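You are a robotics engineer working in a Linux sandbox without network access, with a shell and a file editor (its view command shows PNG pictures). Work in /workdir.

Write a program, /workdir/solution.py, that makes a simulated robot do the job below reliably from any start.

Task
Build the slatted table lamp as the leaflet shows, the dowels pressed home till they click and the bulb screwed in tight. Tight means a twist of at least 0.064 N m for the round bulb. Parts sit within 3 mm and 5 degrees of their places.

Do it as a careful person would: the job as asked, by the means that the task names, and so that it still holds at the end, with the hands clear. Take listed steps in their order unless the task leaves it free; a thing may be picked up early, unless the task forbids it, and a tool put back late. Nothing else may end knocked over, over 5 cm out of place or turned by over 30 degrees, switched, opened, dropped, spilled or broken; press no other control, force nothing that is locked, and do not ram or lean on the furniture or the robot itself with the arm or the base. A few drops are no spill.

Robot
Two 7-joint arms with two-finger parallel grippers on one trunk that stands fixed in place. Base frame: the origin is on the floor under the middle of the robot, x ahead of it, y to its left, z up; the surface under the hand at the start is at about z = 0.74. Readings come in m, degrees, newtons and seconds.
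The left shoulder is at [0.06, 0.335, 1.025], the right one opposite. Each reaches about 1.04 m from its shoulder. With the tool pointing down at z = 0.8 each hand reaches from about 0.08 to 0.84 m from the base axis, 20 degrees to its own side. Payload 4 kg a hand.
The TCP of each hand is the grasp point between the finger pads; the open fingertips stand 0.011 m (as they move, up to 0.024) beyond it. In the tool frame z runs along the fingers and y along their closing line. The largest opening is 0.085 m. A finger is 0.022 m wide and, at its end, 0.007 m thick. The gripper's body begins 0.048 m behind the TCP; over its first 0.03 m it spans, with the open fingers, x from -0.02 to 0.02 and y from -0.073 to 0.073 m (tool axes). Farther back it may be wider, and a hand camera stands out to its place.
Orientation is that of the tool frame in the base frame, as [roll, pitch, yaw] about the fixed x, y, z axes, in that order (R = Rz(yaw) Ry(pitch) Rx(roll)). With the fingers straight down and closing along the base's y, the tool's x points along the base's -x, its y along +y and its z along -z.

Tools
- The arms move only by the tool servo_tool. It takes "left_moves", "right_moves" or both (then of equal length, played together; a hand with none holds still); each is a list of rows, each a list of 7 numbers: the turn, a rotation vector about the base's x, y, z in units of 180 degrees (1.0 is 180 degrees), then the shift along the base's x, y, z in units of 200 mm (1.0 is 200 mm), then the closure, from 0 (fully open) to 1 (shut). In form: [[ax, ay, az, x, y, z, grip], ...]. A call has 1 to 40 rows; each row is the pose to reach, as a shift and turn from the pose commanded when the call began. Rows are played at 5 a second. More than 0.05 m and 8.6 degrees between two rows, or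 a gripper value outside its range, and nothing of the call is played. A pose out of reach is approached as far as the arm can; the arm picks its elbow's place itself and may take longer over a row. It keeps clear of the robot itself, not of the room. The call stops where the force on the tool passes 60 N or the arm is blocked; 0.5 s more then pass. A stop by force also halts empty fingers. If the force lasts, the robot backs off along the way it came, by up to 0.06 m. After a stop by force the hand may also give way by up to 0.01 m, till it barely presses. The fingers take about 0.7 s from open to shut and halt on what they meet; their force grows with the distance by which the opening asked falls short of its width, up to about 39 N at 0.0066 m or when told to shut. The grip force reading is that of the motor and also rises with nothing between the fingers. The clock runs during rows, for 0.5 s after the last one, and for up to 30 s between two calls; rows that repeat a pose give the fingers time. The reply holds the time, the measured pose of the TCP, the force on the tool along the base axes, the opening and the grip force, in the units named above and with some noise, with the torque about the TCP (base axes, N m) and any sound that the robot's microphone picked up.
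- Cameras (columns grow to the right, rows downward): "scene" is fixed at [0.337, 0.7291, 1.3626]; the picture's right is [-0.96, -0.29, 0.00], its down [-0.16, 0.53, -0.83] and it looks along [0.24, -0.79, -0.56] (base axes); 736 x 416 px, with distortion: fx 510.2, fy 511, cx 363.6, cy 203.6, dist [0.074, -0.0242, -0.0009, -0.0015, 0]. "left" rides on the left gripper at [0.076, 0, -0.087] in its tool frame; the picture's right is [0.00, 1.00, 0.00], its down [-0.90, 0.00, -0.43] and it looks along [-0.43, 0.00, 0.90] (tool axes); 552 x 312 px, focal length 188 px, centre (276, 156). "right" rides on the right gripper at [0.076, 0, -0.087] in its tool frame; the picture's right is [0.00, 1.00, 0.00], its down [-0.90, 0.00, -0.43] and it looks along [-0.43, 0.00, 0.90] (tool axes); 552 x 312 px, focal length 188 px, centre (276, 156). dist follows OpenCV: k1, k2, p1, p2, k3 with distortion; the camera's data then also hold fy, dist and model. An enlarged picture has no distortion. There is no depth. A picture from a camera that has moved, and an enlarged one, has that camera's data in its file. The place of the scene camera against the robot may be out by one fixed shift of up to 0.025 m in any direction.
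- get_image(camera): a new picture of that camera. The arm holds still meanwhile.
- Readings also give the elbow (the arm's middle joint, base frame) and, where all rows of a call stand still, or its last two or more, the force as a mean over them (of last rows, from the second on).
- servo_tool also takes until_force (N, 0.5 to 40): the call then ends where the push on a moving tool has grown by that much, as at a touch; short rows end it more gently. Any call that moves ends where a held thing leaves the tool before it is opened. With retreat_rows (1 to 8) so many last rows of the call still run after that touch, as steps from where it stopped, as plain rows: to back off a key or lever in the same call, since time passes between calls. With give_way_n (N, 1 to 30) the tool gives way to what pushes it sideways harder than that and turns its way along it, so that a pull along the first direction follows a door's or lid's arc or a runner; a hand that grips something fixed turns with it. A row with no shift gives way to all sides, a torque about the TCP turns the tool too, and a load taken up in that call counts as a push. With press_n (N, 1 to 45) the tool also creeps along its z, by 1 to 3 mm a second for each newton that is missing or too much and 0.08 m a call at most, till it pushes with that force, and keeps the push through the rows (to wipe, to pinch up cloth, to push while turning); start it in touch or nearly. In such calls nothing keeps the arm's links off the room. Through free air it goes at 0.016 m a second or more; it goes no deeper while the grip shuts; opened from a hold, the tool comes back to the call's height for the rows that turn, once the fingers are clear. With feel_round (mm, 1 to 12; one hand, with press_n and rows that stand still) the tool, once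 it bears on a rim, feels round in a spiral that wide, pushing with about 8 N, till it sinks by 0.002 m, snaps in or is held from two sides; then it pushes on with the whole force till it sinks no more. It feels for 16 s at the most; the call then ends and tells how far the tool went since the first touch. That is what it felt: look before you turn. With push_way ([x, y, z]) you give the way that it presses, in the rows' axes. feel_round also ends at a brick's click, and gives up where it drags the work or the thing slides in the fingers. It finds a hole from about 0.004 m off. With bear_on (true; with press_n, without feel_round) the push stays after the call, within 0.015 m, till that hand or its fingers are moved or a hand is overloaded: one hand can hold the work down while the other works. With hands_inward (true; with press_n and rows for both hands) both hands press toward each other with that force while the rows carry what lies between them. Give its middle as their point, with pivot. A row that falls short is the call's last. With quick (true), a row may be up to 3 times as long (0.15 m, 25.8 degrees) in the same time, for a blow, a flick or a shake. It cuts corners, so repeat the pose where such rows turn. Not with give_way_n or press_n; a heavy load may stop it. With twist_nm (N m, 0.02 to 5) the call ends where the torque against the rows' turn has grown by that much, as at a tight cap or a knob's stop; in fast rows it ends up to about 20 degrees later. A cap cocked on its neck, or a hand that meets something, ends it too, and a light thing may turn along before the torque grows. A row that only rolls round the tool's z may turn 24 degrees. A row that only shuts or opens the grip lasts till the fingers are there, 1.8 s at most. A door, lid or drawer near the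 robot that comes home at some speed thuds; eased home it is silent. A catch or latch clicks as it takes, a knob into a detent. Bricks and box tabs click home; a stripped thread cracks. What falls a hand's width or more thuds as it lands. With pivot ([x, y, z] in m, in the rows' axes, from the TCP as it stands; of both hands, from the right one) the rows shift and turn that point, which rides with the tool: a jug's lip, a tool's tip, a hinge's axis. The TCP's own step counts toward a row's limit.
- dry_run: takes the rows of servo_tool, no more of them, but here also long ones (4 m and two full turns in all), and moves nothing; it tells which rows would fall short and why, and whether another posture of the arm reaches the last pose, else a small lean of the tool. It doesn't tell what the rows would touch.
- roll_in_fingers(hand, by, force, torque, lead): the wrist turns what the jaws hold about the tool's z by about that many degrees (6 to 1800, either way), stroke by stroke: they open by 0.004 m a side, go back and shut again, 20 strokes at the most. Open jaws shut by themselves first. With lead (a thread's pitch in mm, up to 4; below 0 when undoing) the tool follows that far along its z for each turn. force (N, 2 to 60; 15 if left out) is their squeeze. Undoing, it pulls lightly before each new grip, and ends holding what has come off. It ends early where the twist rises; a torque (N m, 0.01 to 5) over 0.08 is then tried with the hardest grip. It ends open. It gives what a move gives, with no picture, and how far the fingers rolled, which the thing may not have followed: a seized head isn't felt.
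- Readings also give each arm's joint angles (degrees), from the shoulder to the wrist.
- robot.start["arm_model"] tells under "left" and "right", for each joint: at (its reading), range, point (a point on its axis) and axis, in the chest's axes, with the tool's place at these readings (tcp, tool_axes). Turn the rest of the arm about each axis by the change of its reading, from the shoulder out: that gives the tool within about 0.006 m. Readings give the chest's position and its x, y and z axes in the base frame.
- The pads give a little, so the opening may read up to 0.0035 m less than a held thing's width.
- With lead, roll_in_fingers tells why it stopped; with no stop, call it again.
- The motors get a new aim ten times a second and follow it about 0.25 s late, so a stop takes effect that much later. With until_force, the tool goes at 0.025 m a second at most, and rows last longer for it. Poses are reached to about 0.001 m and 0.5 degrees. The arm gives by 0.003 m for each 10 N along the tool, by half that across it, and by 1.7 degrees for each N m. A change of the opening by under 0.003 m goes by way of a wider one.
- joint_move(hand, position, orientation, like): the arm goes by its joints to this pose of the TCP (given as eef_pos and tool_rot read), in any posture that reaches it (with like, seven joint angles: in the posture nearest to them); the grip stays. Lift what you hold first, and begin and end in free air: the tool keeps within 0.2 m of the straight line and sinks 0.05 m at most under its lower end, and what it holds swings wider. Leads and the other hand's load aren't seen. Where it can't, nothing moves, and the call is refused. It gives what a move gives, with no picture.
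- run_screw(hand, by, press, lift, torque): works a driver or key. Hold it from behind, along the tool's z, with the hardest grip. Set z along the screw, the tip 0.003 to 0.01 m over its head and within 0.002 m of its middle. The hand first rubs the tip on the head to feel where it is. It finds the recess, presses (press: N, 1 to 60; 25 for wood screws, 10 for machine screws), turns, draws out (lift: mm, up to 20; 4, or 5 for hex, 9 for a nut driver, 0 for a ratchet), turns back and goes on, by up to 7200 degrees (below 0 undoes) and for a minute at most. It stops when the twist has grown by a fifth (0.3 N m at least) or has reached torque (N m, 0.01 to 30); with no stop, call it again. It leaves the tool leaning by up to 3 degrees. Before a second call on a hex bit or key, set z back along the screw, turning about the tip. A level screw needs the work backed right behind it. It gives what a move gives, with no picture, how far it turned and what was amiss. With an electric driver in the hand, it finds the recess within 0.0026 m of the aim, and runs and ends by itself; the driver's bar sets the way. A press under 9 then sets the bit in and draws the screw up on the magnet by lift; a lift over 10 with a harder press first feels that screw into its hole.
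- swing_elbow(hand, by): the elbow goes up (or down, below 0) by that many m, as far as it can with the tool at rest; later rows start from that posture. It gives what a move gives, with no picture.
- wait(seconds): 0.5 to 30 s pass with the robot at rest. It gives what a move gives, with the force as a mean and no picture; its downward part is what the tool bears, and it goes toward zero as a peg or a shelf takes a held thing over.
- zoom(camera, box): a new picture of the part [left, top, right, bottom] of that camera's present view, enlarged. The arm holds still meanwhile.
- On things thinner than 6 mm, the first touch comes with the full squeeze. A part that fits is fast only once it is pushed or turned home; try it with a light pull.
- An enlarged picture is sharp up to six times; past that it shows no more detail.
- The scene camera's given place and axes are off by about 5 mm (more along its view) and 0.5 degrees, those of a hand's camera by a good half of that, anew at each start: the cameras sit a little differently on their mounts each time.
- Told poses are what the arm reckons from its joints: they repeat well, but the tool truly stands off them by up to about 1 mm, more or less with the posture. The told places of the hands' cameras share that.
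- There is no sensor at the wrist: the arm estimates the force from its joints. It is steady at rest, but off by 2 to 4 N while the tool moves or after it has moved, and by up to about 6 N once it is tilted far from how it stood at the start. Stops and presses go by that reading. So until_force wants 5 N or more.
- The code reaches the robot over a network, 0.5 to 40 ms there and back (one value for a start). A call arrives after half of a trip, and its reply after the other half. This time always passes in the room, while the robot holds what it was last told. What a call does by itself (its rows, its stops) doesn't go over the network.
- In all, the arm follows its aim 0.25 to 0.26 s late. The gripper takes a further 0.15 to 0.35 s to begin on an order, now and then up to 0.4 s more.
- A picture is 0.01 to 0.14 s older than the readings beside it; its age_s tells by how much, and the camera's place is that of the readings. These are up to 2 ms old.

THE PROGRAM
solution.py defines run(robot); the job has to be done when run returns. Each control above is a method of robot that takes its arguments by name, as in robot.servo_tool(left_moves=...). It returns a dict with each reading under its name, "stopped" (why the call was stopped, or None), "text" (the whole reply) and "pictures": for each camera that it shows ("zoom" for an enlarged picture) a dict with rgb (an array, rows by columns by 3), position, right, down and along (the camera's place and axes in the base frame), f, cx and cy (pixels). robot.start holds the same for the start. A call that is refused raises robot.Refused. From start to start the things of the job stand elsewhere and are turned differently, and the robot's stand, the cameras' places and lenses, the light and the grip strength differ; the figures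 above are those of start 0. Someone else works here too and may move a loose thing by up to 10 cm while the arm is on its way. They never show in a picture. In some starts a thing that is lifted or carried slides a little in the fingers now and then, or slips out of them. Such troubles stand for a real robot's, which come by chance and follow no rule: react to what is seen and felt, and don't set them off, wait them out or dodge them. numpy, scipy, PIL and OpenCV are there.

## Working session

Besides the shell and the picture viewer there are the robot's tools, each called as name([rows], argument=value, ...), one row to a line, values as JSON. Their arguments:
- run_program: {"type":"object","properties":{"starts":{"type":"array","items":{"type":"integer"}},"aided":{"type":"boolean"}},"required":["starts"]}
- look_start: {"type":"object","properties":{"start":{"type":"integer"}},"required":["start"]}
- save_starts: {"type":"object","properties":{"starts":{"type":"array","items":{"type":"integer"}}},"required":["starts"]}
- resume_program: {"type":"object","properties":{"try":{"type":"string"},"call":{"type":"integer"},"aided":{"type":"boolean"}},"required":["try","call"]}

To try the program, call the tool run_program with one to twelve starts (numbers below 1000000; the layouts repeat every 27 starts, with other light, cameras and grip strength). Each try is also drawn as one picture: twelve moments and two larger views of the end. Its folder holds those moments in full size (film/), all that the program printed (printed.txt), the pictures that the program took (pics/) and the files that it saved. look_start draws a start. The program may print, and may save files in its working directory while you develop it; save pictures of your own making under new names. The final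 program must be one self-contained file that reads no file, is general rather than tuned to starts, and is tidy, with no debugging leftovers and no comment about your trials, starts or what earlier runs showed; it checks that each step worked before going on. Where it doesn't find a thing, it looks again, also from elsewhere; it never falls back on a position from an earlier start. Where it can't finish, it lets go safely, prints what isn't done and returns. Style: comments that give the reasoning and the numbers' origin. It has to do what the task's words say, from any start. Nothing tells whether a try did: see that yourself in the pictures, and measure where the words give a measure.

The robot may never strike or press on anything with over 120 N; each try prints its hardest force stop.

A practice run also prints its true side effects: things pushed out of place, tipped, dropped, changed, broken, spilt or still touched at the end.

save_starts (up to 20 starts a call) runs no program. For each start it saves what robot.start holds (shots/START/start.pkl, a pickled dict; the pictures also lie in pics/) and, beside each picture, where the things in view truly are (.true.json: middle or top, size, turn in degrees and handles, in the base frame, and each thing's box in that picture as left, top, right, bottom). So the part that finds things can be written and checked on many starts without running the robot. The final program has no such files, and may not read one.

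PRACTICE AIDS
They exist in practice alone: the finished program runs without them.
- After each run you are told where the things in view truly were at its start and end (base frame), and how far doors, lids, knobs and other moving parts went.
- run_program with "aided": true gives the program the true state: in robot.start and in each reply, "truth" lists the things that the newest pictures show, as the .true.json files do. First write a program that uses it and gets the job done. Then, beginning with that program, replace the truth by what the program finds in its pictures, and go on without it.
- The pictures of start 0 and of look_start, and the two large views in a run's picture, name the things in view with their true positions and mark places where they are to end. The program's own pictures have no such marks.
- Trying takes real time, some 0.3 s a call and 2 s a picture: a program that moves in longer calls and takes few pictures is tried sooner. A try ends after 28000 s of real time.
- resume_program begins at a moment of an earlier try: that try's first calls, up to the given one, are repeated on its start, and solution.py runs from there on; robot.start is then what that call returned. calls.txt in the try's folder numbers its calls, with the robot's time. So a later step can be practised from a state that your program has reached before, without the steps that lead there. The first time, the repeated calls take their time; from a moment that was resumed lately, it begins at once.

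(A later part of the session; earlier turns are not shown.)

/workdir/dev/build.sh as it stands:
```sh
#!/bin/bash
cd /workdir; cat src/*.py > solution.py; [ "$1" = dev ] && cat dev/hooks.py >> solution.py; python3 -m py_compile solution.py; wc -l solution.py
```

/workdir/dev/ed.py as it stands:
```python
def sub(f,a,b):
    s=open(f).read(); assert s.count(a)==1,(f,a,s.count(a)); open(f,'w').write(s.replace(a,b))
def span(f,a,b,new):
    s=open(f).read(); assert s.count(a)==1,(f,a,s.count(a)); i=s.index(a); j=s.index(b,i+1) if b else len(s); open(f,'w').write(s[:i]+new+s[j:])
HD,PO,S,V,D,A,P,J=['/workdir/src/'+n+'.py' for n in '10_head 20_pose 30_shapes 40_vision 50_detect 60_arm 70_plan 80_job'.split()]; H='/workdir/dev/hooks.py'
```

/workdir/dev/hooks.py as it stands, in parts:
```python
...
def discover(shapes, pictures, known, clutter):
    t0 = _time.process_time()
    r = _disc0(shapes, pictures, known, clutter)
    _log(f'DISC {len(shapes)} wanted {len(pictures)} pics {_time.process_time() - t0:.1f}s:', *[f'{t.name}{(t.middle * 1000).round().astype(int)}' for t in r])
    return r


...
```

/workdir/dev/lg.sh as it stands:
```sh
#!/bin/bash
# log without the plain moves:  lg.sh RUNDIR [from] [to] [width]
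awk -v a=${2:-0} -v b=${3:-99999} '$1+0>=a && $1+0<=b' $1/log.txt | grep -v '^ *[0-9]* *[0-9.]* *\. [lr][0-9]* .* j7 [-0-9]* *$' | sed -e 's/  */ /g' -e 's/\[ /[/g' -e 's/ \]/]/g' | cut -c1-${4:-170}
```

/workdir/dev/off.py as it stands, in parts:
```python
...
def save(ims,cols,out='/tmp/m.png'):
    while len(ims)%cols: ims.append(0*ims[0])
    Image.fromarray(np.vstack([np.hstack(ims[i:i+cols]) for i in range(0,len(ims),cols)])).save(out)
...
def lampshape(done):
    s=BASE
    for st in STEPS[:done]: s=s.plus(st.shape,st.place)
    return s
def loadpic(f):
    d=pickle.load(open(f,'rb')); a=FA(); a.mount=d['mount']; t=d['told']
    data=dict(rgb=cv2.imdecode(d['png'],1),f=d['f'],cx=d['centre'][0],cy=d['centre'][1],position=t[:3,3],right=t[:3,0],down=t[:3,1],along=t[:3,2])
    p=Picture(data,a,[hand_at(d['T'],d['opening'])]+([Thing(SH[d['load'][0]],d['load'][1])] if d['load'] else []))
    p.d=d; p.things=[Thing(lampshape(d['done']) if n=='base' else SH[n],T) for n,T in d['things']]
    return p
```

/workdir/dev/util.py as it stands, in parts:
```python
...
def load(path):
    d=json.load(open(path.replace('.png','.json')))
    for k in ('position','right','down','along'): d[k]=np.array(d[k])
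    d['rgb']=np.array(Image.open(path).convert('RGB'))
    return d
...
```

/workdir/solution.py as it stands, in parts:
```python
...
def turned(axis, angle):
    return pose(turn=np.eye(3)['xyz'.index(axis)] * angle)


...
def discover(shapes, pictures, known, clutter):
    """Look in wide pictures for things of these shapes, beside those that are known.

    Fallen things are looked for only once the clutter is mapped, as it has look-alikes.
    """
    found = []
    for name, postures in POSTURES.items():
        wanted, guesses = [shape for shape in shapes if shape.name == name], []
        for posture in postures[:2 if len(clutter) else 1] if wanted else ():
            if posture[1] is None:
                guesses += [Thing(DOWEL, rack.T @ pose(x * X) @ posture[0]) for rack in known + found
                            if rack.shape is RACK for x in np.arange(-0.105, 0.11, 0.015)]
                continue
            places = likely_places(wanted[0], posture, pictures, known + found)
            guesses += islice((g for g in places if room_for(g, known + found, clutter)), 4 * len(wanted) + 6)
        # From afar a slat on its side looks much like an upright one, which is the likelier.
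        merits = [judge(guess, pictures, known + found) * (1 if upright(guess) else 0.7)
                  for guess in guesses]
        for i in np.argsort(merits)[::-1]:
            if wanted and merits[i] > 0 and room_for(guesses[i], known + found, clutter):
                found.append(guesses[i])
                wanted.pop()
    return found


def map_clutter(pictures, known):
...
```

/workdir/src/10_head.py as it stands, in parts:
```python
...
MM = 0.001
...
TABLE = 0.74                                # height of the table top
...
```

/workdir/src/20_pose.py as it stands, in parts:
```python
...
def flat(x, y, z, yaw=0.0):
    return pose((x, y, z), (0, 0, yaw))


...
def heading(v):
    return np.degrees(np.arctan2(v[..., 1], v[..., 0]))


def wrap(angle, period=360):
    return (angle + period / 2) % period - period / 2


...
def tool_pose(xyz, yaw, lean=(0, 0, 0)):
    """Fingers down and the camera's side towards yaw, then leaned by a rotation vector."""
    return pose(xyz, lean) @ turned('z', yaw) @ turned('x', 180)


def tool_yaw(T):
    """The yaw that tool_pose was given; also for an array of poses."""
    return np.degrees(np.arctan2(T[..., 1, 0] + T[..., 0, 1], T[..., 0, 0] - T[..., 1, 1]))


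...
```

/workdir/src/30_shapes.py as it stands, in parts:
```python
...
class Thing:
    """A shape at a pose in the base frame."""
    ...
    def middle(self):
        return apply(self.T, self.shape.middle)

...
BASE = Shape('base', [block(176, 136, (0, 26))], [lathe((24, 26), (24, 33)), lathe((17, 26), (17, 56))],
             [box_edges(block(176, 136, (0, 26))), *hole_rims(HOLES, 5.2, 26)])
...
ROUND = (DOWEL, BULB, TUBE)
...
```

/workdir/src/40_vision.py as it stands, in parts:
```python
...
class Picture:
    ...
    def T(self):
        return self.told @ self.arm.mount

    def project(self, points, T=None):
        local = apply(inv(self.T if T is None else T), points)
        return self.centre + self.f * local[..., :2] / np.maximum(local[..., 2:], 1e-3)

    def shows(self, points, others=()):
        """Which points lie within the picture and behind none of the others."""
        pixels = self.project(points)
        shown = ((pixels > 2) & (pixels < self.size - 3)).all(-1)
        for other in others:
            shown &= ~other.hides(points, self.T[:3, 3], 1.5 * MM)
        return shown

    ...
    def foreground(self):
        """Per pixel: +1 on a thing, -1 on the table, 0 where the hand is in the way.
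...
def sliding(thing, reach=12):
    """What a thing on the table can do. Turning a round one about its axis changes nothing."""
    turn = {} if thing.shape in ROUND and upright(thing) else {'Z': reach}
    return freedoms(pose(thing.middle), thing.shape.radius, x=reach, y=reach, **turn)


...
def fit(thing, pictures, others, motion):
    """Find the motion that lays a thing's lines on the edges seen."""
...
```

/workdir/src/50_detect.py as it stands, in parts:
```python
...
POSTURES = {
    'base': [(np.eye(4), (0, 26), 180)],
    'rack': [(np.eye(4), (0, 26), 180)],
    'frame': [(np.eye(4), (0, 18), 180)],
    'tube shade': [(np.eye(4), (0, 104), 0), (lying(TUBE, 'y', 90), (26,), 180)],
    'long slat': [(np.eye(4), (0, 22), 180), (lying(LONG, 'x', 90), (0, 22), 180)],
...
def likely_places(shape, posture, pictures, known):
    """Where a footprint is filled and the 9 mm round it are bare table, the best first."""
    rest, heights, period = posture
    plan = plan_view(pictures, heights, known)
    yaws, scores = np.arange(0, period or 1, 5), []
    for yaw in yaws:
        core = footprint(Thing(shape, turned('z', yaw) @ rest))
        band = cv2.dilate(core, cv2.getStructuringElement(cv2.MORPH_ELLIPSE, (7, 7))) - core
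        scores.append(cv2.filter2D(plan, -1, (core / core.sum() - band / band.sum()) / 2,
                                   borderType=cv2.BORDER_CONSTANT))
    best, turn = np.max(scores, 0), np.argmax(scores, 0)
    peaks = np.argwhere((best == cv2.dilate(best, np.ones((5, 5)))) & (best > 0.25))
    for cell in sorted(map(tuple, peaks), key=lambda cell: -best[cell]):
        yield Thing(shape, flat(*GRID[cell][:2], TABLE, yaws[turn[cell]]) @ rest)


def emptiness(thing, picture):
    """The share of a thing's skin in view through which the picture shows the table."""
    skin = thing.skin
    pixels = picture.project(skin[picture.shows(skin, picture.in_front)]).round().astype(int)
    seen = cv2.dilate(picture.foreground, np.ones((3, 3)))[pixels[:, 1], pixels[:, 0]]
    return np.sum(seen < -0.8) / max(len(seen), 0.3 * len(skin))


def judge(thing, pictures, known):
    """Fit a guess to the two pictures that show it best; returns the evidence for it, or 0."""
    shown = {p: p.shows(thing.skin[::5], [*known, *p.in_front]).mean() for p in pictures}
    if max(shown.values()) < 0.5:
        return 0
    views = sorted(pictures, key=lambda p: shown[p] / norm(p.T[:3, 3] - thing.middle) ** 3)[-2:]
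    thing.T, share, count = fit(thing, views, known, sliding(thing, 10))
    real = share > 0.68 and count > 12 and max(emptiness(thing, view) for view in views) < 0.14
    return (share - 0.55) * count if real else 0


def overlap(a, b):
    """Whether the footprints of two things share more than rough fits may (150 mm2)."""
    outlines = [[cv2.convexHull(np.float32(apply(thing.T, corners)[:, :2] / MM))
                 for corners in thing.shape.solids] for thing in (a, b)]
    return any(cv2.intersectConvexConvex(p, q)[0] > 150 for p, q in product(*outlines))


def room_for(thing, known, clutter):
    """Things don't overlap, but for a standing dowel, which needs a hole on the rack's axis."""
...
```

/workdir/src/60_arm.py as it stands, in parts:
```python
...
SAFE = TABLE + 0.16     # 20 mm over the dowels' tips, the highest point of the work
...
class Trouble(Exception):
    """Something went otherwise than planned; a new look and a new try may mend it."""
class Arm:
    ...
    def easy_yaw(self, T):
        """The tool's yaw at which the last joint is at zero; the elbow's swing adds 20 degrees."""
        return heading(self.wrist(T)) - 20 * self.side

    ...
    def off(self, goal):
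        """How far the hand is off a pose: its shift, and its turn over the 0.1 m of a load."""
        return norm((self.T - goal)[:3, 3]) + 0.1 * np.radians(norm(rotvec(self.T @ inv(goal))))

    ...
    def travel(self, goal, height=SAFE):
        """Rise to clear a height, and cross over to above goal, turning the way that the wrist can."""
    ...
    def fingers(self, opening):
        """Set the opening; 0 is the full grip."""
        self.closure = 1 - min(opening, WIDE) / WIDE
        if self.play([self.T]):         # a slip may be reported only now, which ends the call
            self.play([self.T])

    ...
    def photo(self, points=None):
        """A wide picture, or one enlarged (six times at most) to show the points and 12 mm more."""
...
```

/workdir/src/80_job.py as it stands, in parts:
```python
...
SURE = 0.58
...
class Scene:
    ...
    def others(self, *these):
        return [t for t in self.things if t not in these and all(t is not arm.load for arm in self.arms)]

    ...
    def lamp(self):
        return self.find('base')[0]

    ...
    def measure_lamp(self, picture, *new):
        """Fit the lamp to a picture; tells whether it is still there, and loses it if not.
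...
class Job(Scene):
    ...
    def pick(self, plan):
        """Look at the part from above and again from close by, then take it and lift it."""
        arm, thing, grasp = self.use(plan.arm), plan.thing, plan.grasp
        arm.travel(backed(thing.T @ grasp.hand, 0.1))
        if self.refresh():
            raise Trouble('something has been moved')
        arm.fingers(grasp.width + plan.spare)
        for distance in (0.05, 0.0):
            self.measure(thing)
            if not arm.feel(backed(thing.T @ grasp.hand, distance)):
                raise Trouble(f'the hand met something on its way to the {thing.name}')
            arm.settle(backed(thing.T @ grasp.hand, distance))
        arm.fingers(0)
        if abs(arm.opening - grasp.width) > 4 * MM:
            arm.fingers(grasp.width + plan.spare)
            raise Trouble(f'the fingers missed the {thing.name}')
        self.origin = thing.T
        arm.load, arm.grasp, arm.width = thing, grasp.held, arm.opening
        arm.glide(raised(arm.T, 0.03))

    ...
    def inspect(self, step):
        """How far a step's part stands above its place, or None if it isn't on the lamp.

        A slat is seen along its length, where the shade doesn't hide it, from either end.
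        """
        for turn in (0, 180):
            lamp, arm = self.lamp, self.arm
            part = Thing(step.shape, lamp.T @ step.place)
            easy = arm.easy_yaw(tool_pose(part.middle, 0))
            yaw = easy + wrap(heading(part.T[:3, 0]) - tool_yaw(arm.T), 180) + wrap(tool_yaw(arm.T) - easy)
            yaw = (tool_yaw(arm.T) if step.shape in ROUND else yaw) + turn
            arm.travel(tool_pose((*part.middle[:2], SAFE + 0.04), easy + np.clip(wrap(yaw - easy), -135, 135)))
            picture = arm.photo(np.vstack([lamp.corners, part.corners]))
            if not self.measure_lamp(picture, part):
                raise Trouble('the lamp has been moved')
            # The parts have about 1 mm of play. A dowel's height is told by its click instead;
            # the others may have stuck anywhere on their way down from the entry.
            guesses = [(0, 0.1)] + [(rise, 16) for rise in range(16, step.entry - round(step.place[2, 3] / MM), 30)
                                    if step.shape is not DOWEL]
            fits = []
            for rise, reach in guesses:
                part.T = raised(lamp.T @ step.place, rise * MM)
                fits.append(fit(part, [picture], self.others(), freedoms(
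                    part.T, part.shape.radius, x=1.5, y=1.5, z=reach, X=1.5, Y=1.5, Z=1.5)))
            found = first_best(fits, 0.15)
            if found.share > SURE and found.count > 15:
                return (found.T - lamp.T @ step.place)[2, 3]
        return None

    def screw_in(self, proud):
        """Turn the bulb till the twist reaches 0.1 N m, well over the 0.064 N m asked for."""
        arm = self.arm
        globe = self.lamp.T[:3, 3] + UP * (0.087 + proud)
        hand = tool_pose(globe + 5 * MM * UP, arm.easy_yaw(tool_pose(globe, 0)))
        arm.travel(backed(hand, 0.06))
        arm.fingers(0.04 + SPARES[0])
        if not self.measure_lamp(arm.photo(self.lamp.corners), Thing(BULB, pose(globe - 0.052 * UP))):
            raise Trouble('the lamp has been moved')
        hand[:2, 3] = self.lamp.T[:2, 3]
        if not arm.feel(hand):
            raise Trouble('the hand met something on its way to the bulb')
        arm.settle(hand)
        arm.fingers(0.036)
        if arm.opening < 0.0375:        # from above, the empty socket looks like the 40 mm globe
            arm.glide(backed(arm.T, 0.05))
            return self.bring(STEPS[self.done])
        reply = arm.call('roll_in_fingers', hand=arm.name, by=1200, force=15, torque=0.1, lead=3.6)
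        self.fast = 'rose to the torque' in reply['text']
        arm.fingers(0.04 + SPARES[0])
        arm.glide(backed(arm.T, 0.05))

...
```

```bash
cd /workdir && python3 - <<'E'
exec(open('dev/ed.py').read())
span(J,'''        for turn in (0, 180):
            lamp, arm''','''            # The parts have about 1 mm''','''        lamp, arm = self.lamp, self.arm
        part = Thing(step.shape, lamp.T @ step.place)
        yaw, easy = tool_yaw(arm.T), arm.easy_yaw(tool_pose(part.middle, 0))
        yaw += wrap(heading(part.T[:3, 0]) - yaw, 180) * (step.shape not in ROUND)
        for twist in np.clip(wrap(yaw - easy + np.array([0, 180])), -135, 135):
            part.T = lamp.T @ step.place
            arm.travel(tool_pose((*part.middle[:2], SAFE + 0.04), easy + twist))
            picture = arm.photo(np.vstack([lamp.corners, part.corners]))
            found = fit(lamp, [picture], [*self.others(), part], sliding(lamp, 4))
            if found.share > SURE and found.count > 80:
                lamp.T = found.T
''')
sub(J,'''                return (found.T - lamp.T @ step.place)[2, 3]
        return None
''','''                return (found.T - lamp.T @ step.place)[2, 3]
        if not self.measure_lamp(picture):
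            raise Trouble('the lamp has been moved')
        return None
''')
sub(J,'''        arm.fingers(0.036)
        if arm.opening < 0.0375:        # from above, the empty socket looks like the 40 mm globe
''','''        arm.fingers(0)
        if arm.opening < 0.03:          # from above, the empty socket looks like the 40 mm globe
''')
E
cat > /tmp/t5.py <<'E'
exec(open('/workdir/dev/off.py').read())
np.set_printoptions(precision=1)
for run in sorted(glob.glob('/workdir/runs/011_start*')):
    k=0
    for f in sorted(glob.glob(run+'/p[0-9]*.pkl')):
        d=pickle.load(open(f,'rb'))
        if d['who'] not in('view',) or d['done']<6 or 'base' not in d['missing']: continue
        t=[t for t in d['truth'] if t['name']=='lamp base']
        if not t: continue
        p=loadpic(f); t=t[0]; sh=lampshape(d['done'])
        best=None
        for fl in (0,180):
            b=Thing(sh,flat(*t['centre'][:2],TABLE,t['yaw']+fl))
            r=fit(b,[p],p.things,sliding(b,10))
            if best is None or r.share>best[0].share: best=(r,b)
        r,b=best; b.T=r.T
        if p.shows(b.skin,p.in_front).mean()<0.8: continue
        k+=1
        if k>5: break
        g=[q for q in islice(likely_places(sh,POSTURES['base'][0],[p],p.things),10)]
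        near=[i for i,q in enumerate(g) if norm(q.middle-b.middle)<0.012 and abs(wrap(heading(q.T[:3,0])-t['yaw'],180))<8]
        print(f[-19:-4],d['done'],'share %.2f n %d empt %.2f'%(r.share,r.count,emptiness(b,p)),'guess',near,[((q.middle-b.middle)[:2]*1000).round().tolist() for q in g[:2]],len(discover([sh],[p],p.things,np.zeros((1,3)))))
E
python3 /tmp/t5.py
```

```text
11_start0/p0353 8 share 0.68 n 329 empt 0.00 guess [0] [[-1.0, -1.0], [23.0, -1.0]] 1
11_start0/p0383 9 share 0.75 n 346 empt 0.00 guess [1] [[23.0, -1.0], [2.0, -1.0]] 1
11_start0/p0461 12 share 0.79 n 423 empt 0.00 guess [3, 4] [[26.0, -2.0], [-34.0, -2.0]] 1
11_start0/p0467 12 share 0.81 n 423 empt 0.00 guess [2, 3] [[26.0, -2.0], [-37.0, -2.0]] 1
11_start0/p0473 12 share 0.78 n 424 empt 0.00 guess [3, 4] [[26.0, -1.0], [26.0, 2.0]] 1
11_start1/p0531 13 share 0.60 n 446 empt 0.00 guess [] [[24.0, 1.0], [-60.0, 4.0]] 0
11_start1/p0533 13 share 0.67 n 467 empt 0.00 guess [] [[-38.0, -26.0], [10.0, -29.0]] 0
11_start1/p0535 13 share 0.68 n 471 empt 0.00 guess [] [[31.0, 14.0], [13.0, -4.0]] 0
11_start1/p0543 13 share 0.77 n 324 empt 0.00 guess [] [[-18.0, -29.0], [-39.0, -11.0]] 0
11_start1/p0546 13 share 0.79 n 483 empt 0.00 guess [] [[-13.0, -16.0], [-37.0, 17.0]] 0
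1_start10/p0485 9 share 0.72 n 342 empt 0.00 guess [1] [[22.0, 2.0], [7.0, -1.0]] 0
1_start10/p0487 9 share 0.75 n 351 empt 0.00 guess [] [[-34.0, 1.0], [26.0, -8.0]] 0
1_start10/p0489 9 share 0.78 n 348 empt 0.00 guess [] [[-35.0, -0.0], [-53.0, 15.0]] 0
1_start10/p0491 9 share 0.82 n 387 empt 0.00 guess [] [[-32.0, 1.0], [-14.0, -17.0]] 0
1_start10/p0497 9 share 0.76 n 355 empt 0.00 guess [] [[-32.0, 2.0], [22.0, 5.0]] 0
1_start11/p0420 8 share 0.76 n 298 empt 0.00 guess [0] [[0.0, -1.0], [-6.0, -34.0]] 1
1_start11/p0442 8 share 0.60 n 299 empt 0.00 guess [2] [[-6.0, -38.0], [3.0, -14.0]] 0
1_start11/p0444 8 share 0.61 n 335 empt 0.00 guess [2] [[0.0, -53.0], [-21.0, 22.0]] 0
1_start11/p0446 8 share 0.61 n 337 empt 0.00 guess [1] [[-0.0, -25.0], [-0.0, -4.0]] 0
1_start11/p0454 8 share 0.70 n 362 empt 0.00 guess [0] [[-0.0, 4.0], [-21.0, 19.0]] 1
11_start3/p0874 8 share 0.57 n 297 empt 0.00 guess [0, 2] [[4.0, 7.0], [-2.0, 31.0]] 0
11_start3/p0876 8 share 0.53 n 333 empt 0.00 guess [0] [[5.0, 9.0], [356.0, -159.0]] 0
11_start3/p0878 8 share 0.61 n 294 empt 0.00 guess [] [[13.0, 22.0], [352.0, 154.0]] 0
11_start3/p0882 8 share 0.73 n 342 empt 0.00 guess [3] [[2.0, 28.0], [350.0, 118.0]] 0
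11_start3/p0886 8 share 0.58 n 256 empt 0.00 guess [1] [[10.0, 24.0], [-2.0, 3.0]] 0
11_start6/p0575 7 share 0.62 n 217 empt 0.00 guess [1] [[-13.0, -29.0], [-4.0, 1.0]] 0
11_start6/p0577 7 share 0.67 n 257 empt 0.00 guess [1] [[-7.0, 25.0], [-1.0, 1.0]] 0
11_start6/p0579 7 share 0.68 n 254 empt 0.00 guess [0] [[-2.0, -1.0], [-8.0, -22.0]] 0
11_start6/p0583 7 share 0.93 n 288 empt 0.00 guess [1] [[383.0, 75.0], [-1.0, 0.0]] 1
11_start6/p0587 7 share 0.75 n 254 empt 0.00 guess [0] [[-1.0, 1.0], [-1.0, 22.0]] 1
11_start8/p0408 8 share 0.67 n 337 empt 0.00 guess [0] [[2.0, -2.0], [-4.0, -29.0]] 0
11_start8/p0410 8 share 0.59 n 333 empt 0.00 guess [5] [[-34.0, 0.0], [-22.0, -30.0]] 0
11_start8/p0412 8 share 0.63 n 335 empt 0.00 guess [2] [[-22.0, -8.0], [5.0, -23.0]] 0
11_start8/p0416 8 share 0.85 n 357 empt 0.00 guess [] [[338.0, 44.0], [323.0, 596.0]] 0
11_start8/p0436 8 share 0.72 n 331 empt 0.00 guess [8] [[-44.0, -7.0], [-35.0, -16.0]] 0
11_start9/p0436 9 share 0.78 n 357 empt 0.00 guess [2] [[20.0, -10.0], [17.0, -19.0]] 1
11_start9/p0563 13 share 0.83 n 484 empt 0.00 guess [] [[-56.0, 10.0], [22.0, -17.0]] 0
11_start9/p0565 13 share 0.90 n 433 empt 0.00 guess [] [[-46.0, -2.0], [29.0, -23.0]] 0
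11_start9/p0567 13 share 0.76 n 487 empt 0.00 guess [4] [[-50.0, 23.0], [28.0, 2.0]] 0
11_start9/p0571 13 share 0.87 n 543 empt 0.00 guess [0] [[3.0, -2.0], [342.0, 91.0]] 1
```

```bash
cd /workdir && python3 - <<'E'
exec(open('dev/ed.py').read())
sub(D,'''    rest, heights, period = posture
''','''    rest, heights, period = posture
    if shape.name == 'base':        # the lamp grows with each slat
        heights += (shape.edges[..., 2].max() / MM,)
''')
span(D,'''    thing.T, share, count = fit(thing, views''','def overlap','''    # The lamp has many edges that don't show, with the same wood on both sides; in return its
    # outline must be filled to the full.
    reach, least, most = (20, 0.52, 0.03) if thing.name == 'base' and thing.shape is not BASE else (10, 0.68, 0.14)
    thing.T, share, count = fit(thing, views, known, sliding(thing, reach))
    real = share > least and count > 12 and max(emptiness(thing, view) for view in views) < most
    return (share - least + 0.13) * count if real else 0


''')
E
cat > /tmp/t5.py <<'E'
exec(open('/workdir/dev/off.py').read())
np.set_printoptions(precision=1)
for run in sorted(glob.glob('/workdir/runs/011_start*')):
    k=0; o=[]
    for f in sorted(glob.glob(run+'/p[0-9]*.pkl')):
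        d=pickle.load(open(f,'rb'))
        if d['who'] not in('view',) or d['done']<4: continue
        t=[t for t in d['truth'] if t['name']=='lamp base']
        if not t: continue
        p=loadpic(f); t=t[0]; sh=lampshape(d['done'])
        b=Thing(sh,flat(*t['centre'][:2],TABLE,t['yaw']))
        if p.shows(b.skin,p.in_front).mean()<0.9: continue
        k+=1
        if k>5: break
        K=[q for q in p.things if q.name!='base']
        r=discover([sh],[p],K,np.zeros((1,3)))
        o.append(f"{f[-8:-4]}/{d['done']}:"+('-' if not r else '%.0f,%.0f'%(norm((r[0].T-b.T)[:2,3])*1000,wrap(heading(r[0].T[:3,0])-t['yaw'],180))))
    print(run[-7:],*o)
E
time python3 /tmp/t5.py
```

```text
_start0 0353/8:0,-1 0383/9:0,-1 0461/12:1,-1 0467/12:1,-0 0473/12:0,-1
_start1 0531/13:2,1 0533/13:- 0535/13:- 0559/13:- 0566/13:-
start10 0485/9:0,-0 0487/9:- 0489/9:- 0491/9:- 0497/9:-
start11 0420/8:1,0 0442/8:1,0 0444/8:1,1 0446/8:1,0 0454/8:2,1
_start2
_start3 0299/4:3,0 0449/4:3,0 0874/8:2,0 0876/8:- 0878/8:-
_start4
_start5
_start6 0575/7:1,-1 0577/7:1,-1 0579/7:0,-0 0587/7:1,-1 0590/7:1,-0
_start7 0207/4:1,0 0209/4:1,0 0211/4:0,0 0220/4:1,-1 0223/4:1,0
_start8 0408/8:2,0 0410/8:- 0412/8:- 0416/8:- 0436/8:-
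_start9 0436/9:0,-0 0563/13:1,-1 0565/13:- 0567/13:1,-1 0571/13:2,-1
real	1m20.238s
user	1m26.175s
sys	0m0.586s
```

```bash
cd /workdir && cat > /tmp/t6.py <<'E'
exec(open('/workdir/dev/off.py').read())
np.set_printoptions(precision=1); ims=[]
for f in ('1/p0533','10/p0489','8/p0410','3/p0878'):
    p=loadpic(f'/workdir/runs/011_start{f}.pkl'); t=[t for t in p.d['truth'] if t['name']=='lamp base'][0]; sh=lampshape(p.d['done'])
    b=Thing(sh,flat(*t['centre'][:2],TABLE,t['yaw'])); K=[q for q in p.things if q.name!='base']
    print(f,[(q.name,((q.middle-b.middle)*1000).round()) for q in K if norm(q.middle-b.middle)<0.17])
    for g in islice(likely_places(sh,POSTURES['base'][0],[p],K),3): print('   ',(g.middle-b.middle)[:2]*1000,round(wrap(heading(g.T[:3,0])-t['yaw'],180)),room_for(g,K,np.zeros((1,3))),round(judge(g,[p],K)),(g.middle-b.middle)[:2]*1000)
    u,v=p.project(b.middle).astype(int); cut=lambda im:cv2.resize(np.pad(im,((120,120),(120,120),(0,0)))[v+20:v+220,u:u+240],None,fx=1.8,fy=1.8)
    ims+=[cut(np.uint8(p.rgb)),cut(np.uint8(np.repeat(p.foreground[...,None],3,2)*127+128))]
save(ims,4)
E
python3 /tmp/t6.py
```

```text
1/p0533 [('short slat', array([-15.,  55., -58.]))]
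    [  1. -10.] 10 False 93 [-0.4  1.3]
    [-23.  26.] -80 False 0 [-5.  14.1]
    [-41.   8.] 5 False 80 [-24.9   1.3]
10/p0489 [('short slat', array([ 67., -14., -58.]))]
    [-29.  -1.] -9 False 0 [-30.4   0.1]
8/p0410 [('short slat', array([ 43.,  17., -58.]))]
    [0. 1.] 0 False 68 [0.9 0.5]
    [-30.  -8.] 0 False 0 [-21.1  -5.8]
    [  6. -23.] 0 False 62 [0.9 0.4]
3/p0878 [('short slat', array([-31., -71., -58.]))]
    [15. 18.] 0 True 66 [ 1.9 -1.2]
    [27.  0.] -90 True 0 [20.4 -9.4]
    [-3. 18.] -90 True 0 [-3.2 30. ]
```

View /tmp/m.png

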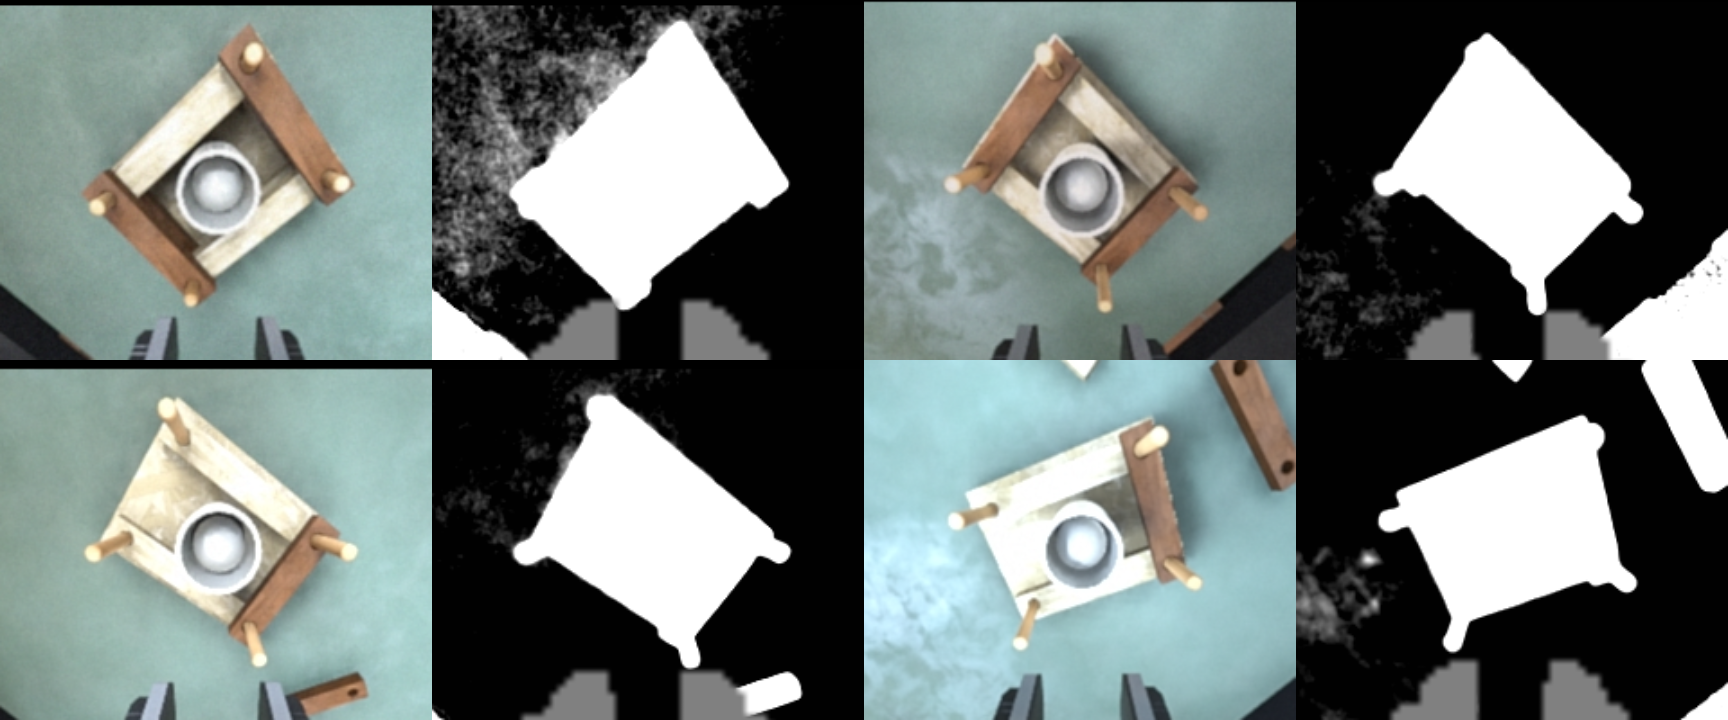

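```bash
cd /workdir && python3 - <<'E'
exec(open('dev/ed.py').read())
sub(D,'''        # From afar a slat on its side''','''        if name == 'base':      # with an odd slat on it, the lamp is not the same turned round
            guesses += [Thing(guess.shape, guess.T @ turned('z', 180)) for guess in guesses]
        # From afar a slat on its side''')
sub(D,'''                wanted.pop()
    return found''','''                wanted.pop()
        if name == 'base' and wanted:       # its parts would be taken for loose ones
            break
    return found''')
E
sed -i 's/K=\[q for q in p.things if q.name!=.base.\]/K=[q for q in p.things if q.name!="base" and norm((q.middle-b.middle)[:2])>0.1]/' /tmp/t5.py; python3 /tmp/t5.py; python3 /tmp/a.py 2>&1 | tail -14 | cut -c1-200; bash dev/build.sh dev; sed -i 's/ j7 \[-0-9\]\* \*\$/ j7 [-0-9]* *$/' dev/lg.sh; python3 -m pyflakes solution.py 2>&1 | head
```

```text
_start0 0353/8:0,-1 0383/9:0,-1 0461/12:1,-1 0467/12:1,-0 0473/12:0,-1
_start1 0531/13:2,1 0533/13:1,1 0535/13:1,1 0559/13:1,1 0566/13:1,1
start10 0485/9:0,-0 0487/9:1,-0 0489/9:1,0 0491/9:2,0 0497/9:0,-0
start11 0420/8:1,0 0442/8:1,0 0444/8:1,1 0446/8:1,0 0454/8:2,1
_start2
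_start3 0299/4:3,0 0449/4:3,0 0874/8:2,0 0876/8:1,0 0878/8:2,0
_start4
_start5
_start6 0575/7:1,-1 0577/7:1,-1 0579/7:0,-0 0587/7:1,-1 0590/7:1,-0
_start7 0207/4:1,0 0209/4:1,0 0211/4:0,0 0220/4:1,-1 0223/4:1,0
_start8 0408/8:2,0 0410/8:1,0 0412/8:1,0 0416/8:4,0 0436/8:2,0
_start9 0436/9:0,-0 0563/13:1,-1 0565/13:0,-0 0567/13:1,-0 0571/13:2,-1
27 17 16 6.3 bad [] extra [] again []
28 17 16 5.8 bad [] extra [] again []
29 17 16 6.3 bad [] extra [] again []
30 17 16 6.6 bad [] extra [] again []
31 17 16 6.3 bad [] extra [] again []
32 17 16 6.3 bad [] extra [] again []
33 17 16 6.3 bad [] extra [] again []
34 17 16 5.8 bad [] extra [] again []
35 17 16 5.9 bad [] extra [] again []
36 17 16 6.7 bad [] extra [] again []
37 17 16 6.6 bad [] extra [] again []
38 17 16 6.5 bad [] extra [] again []
1742 solution.py
python3.13: No module named pyflakes
```

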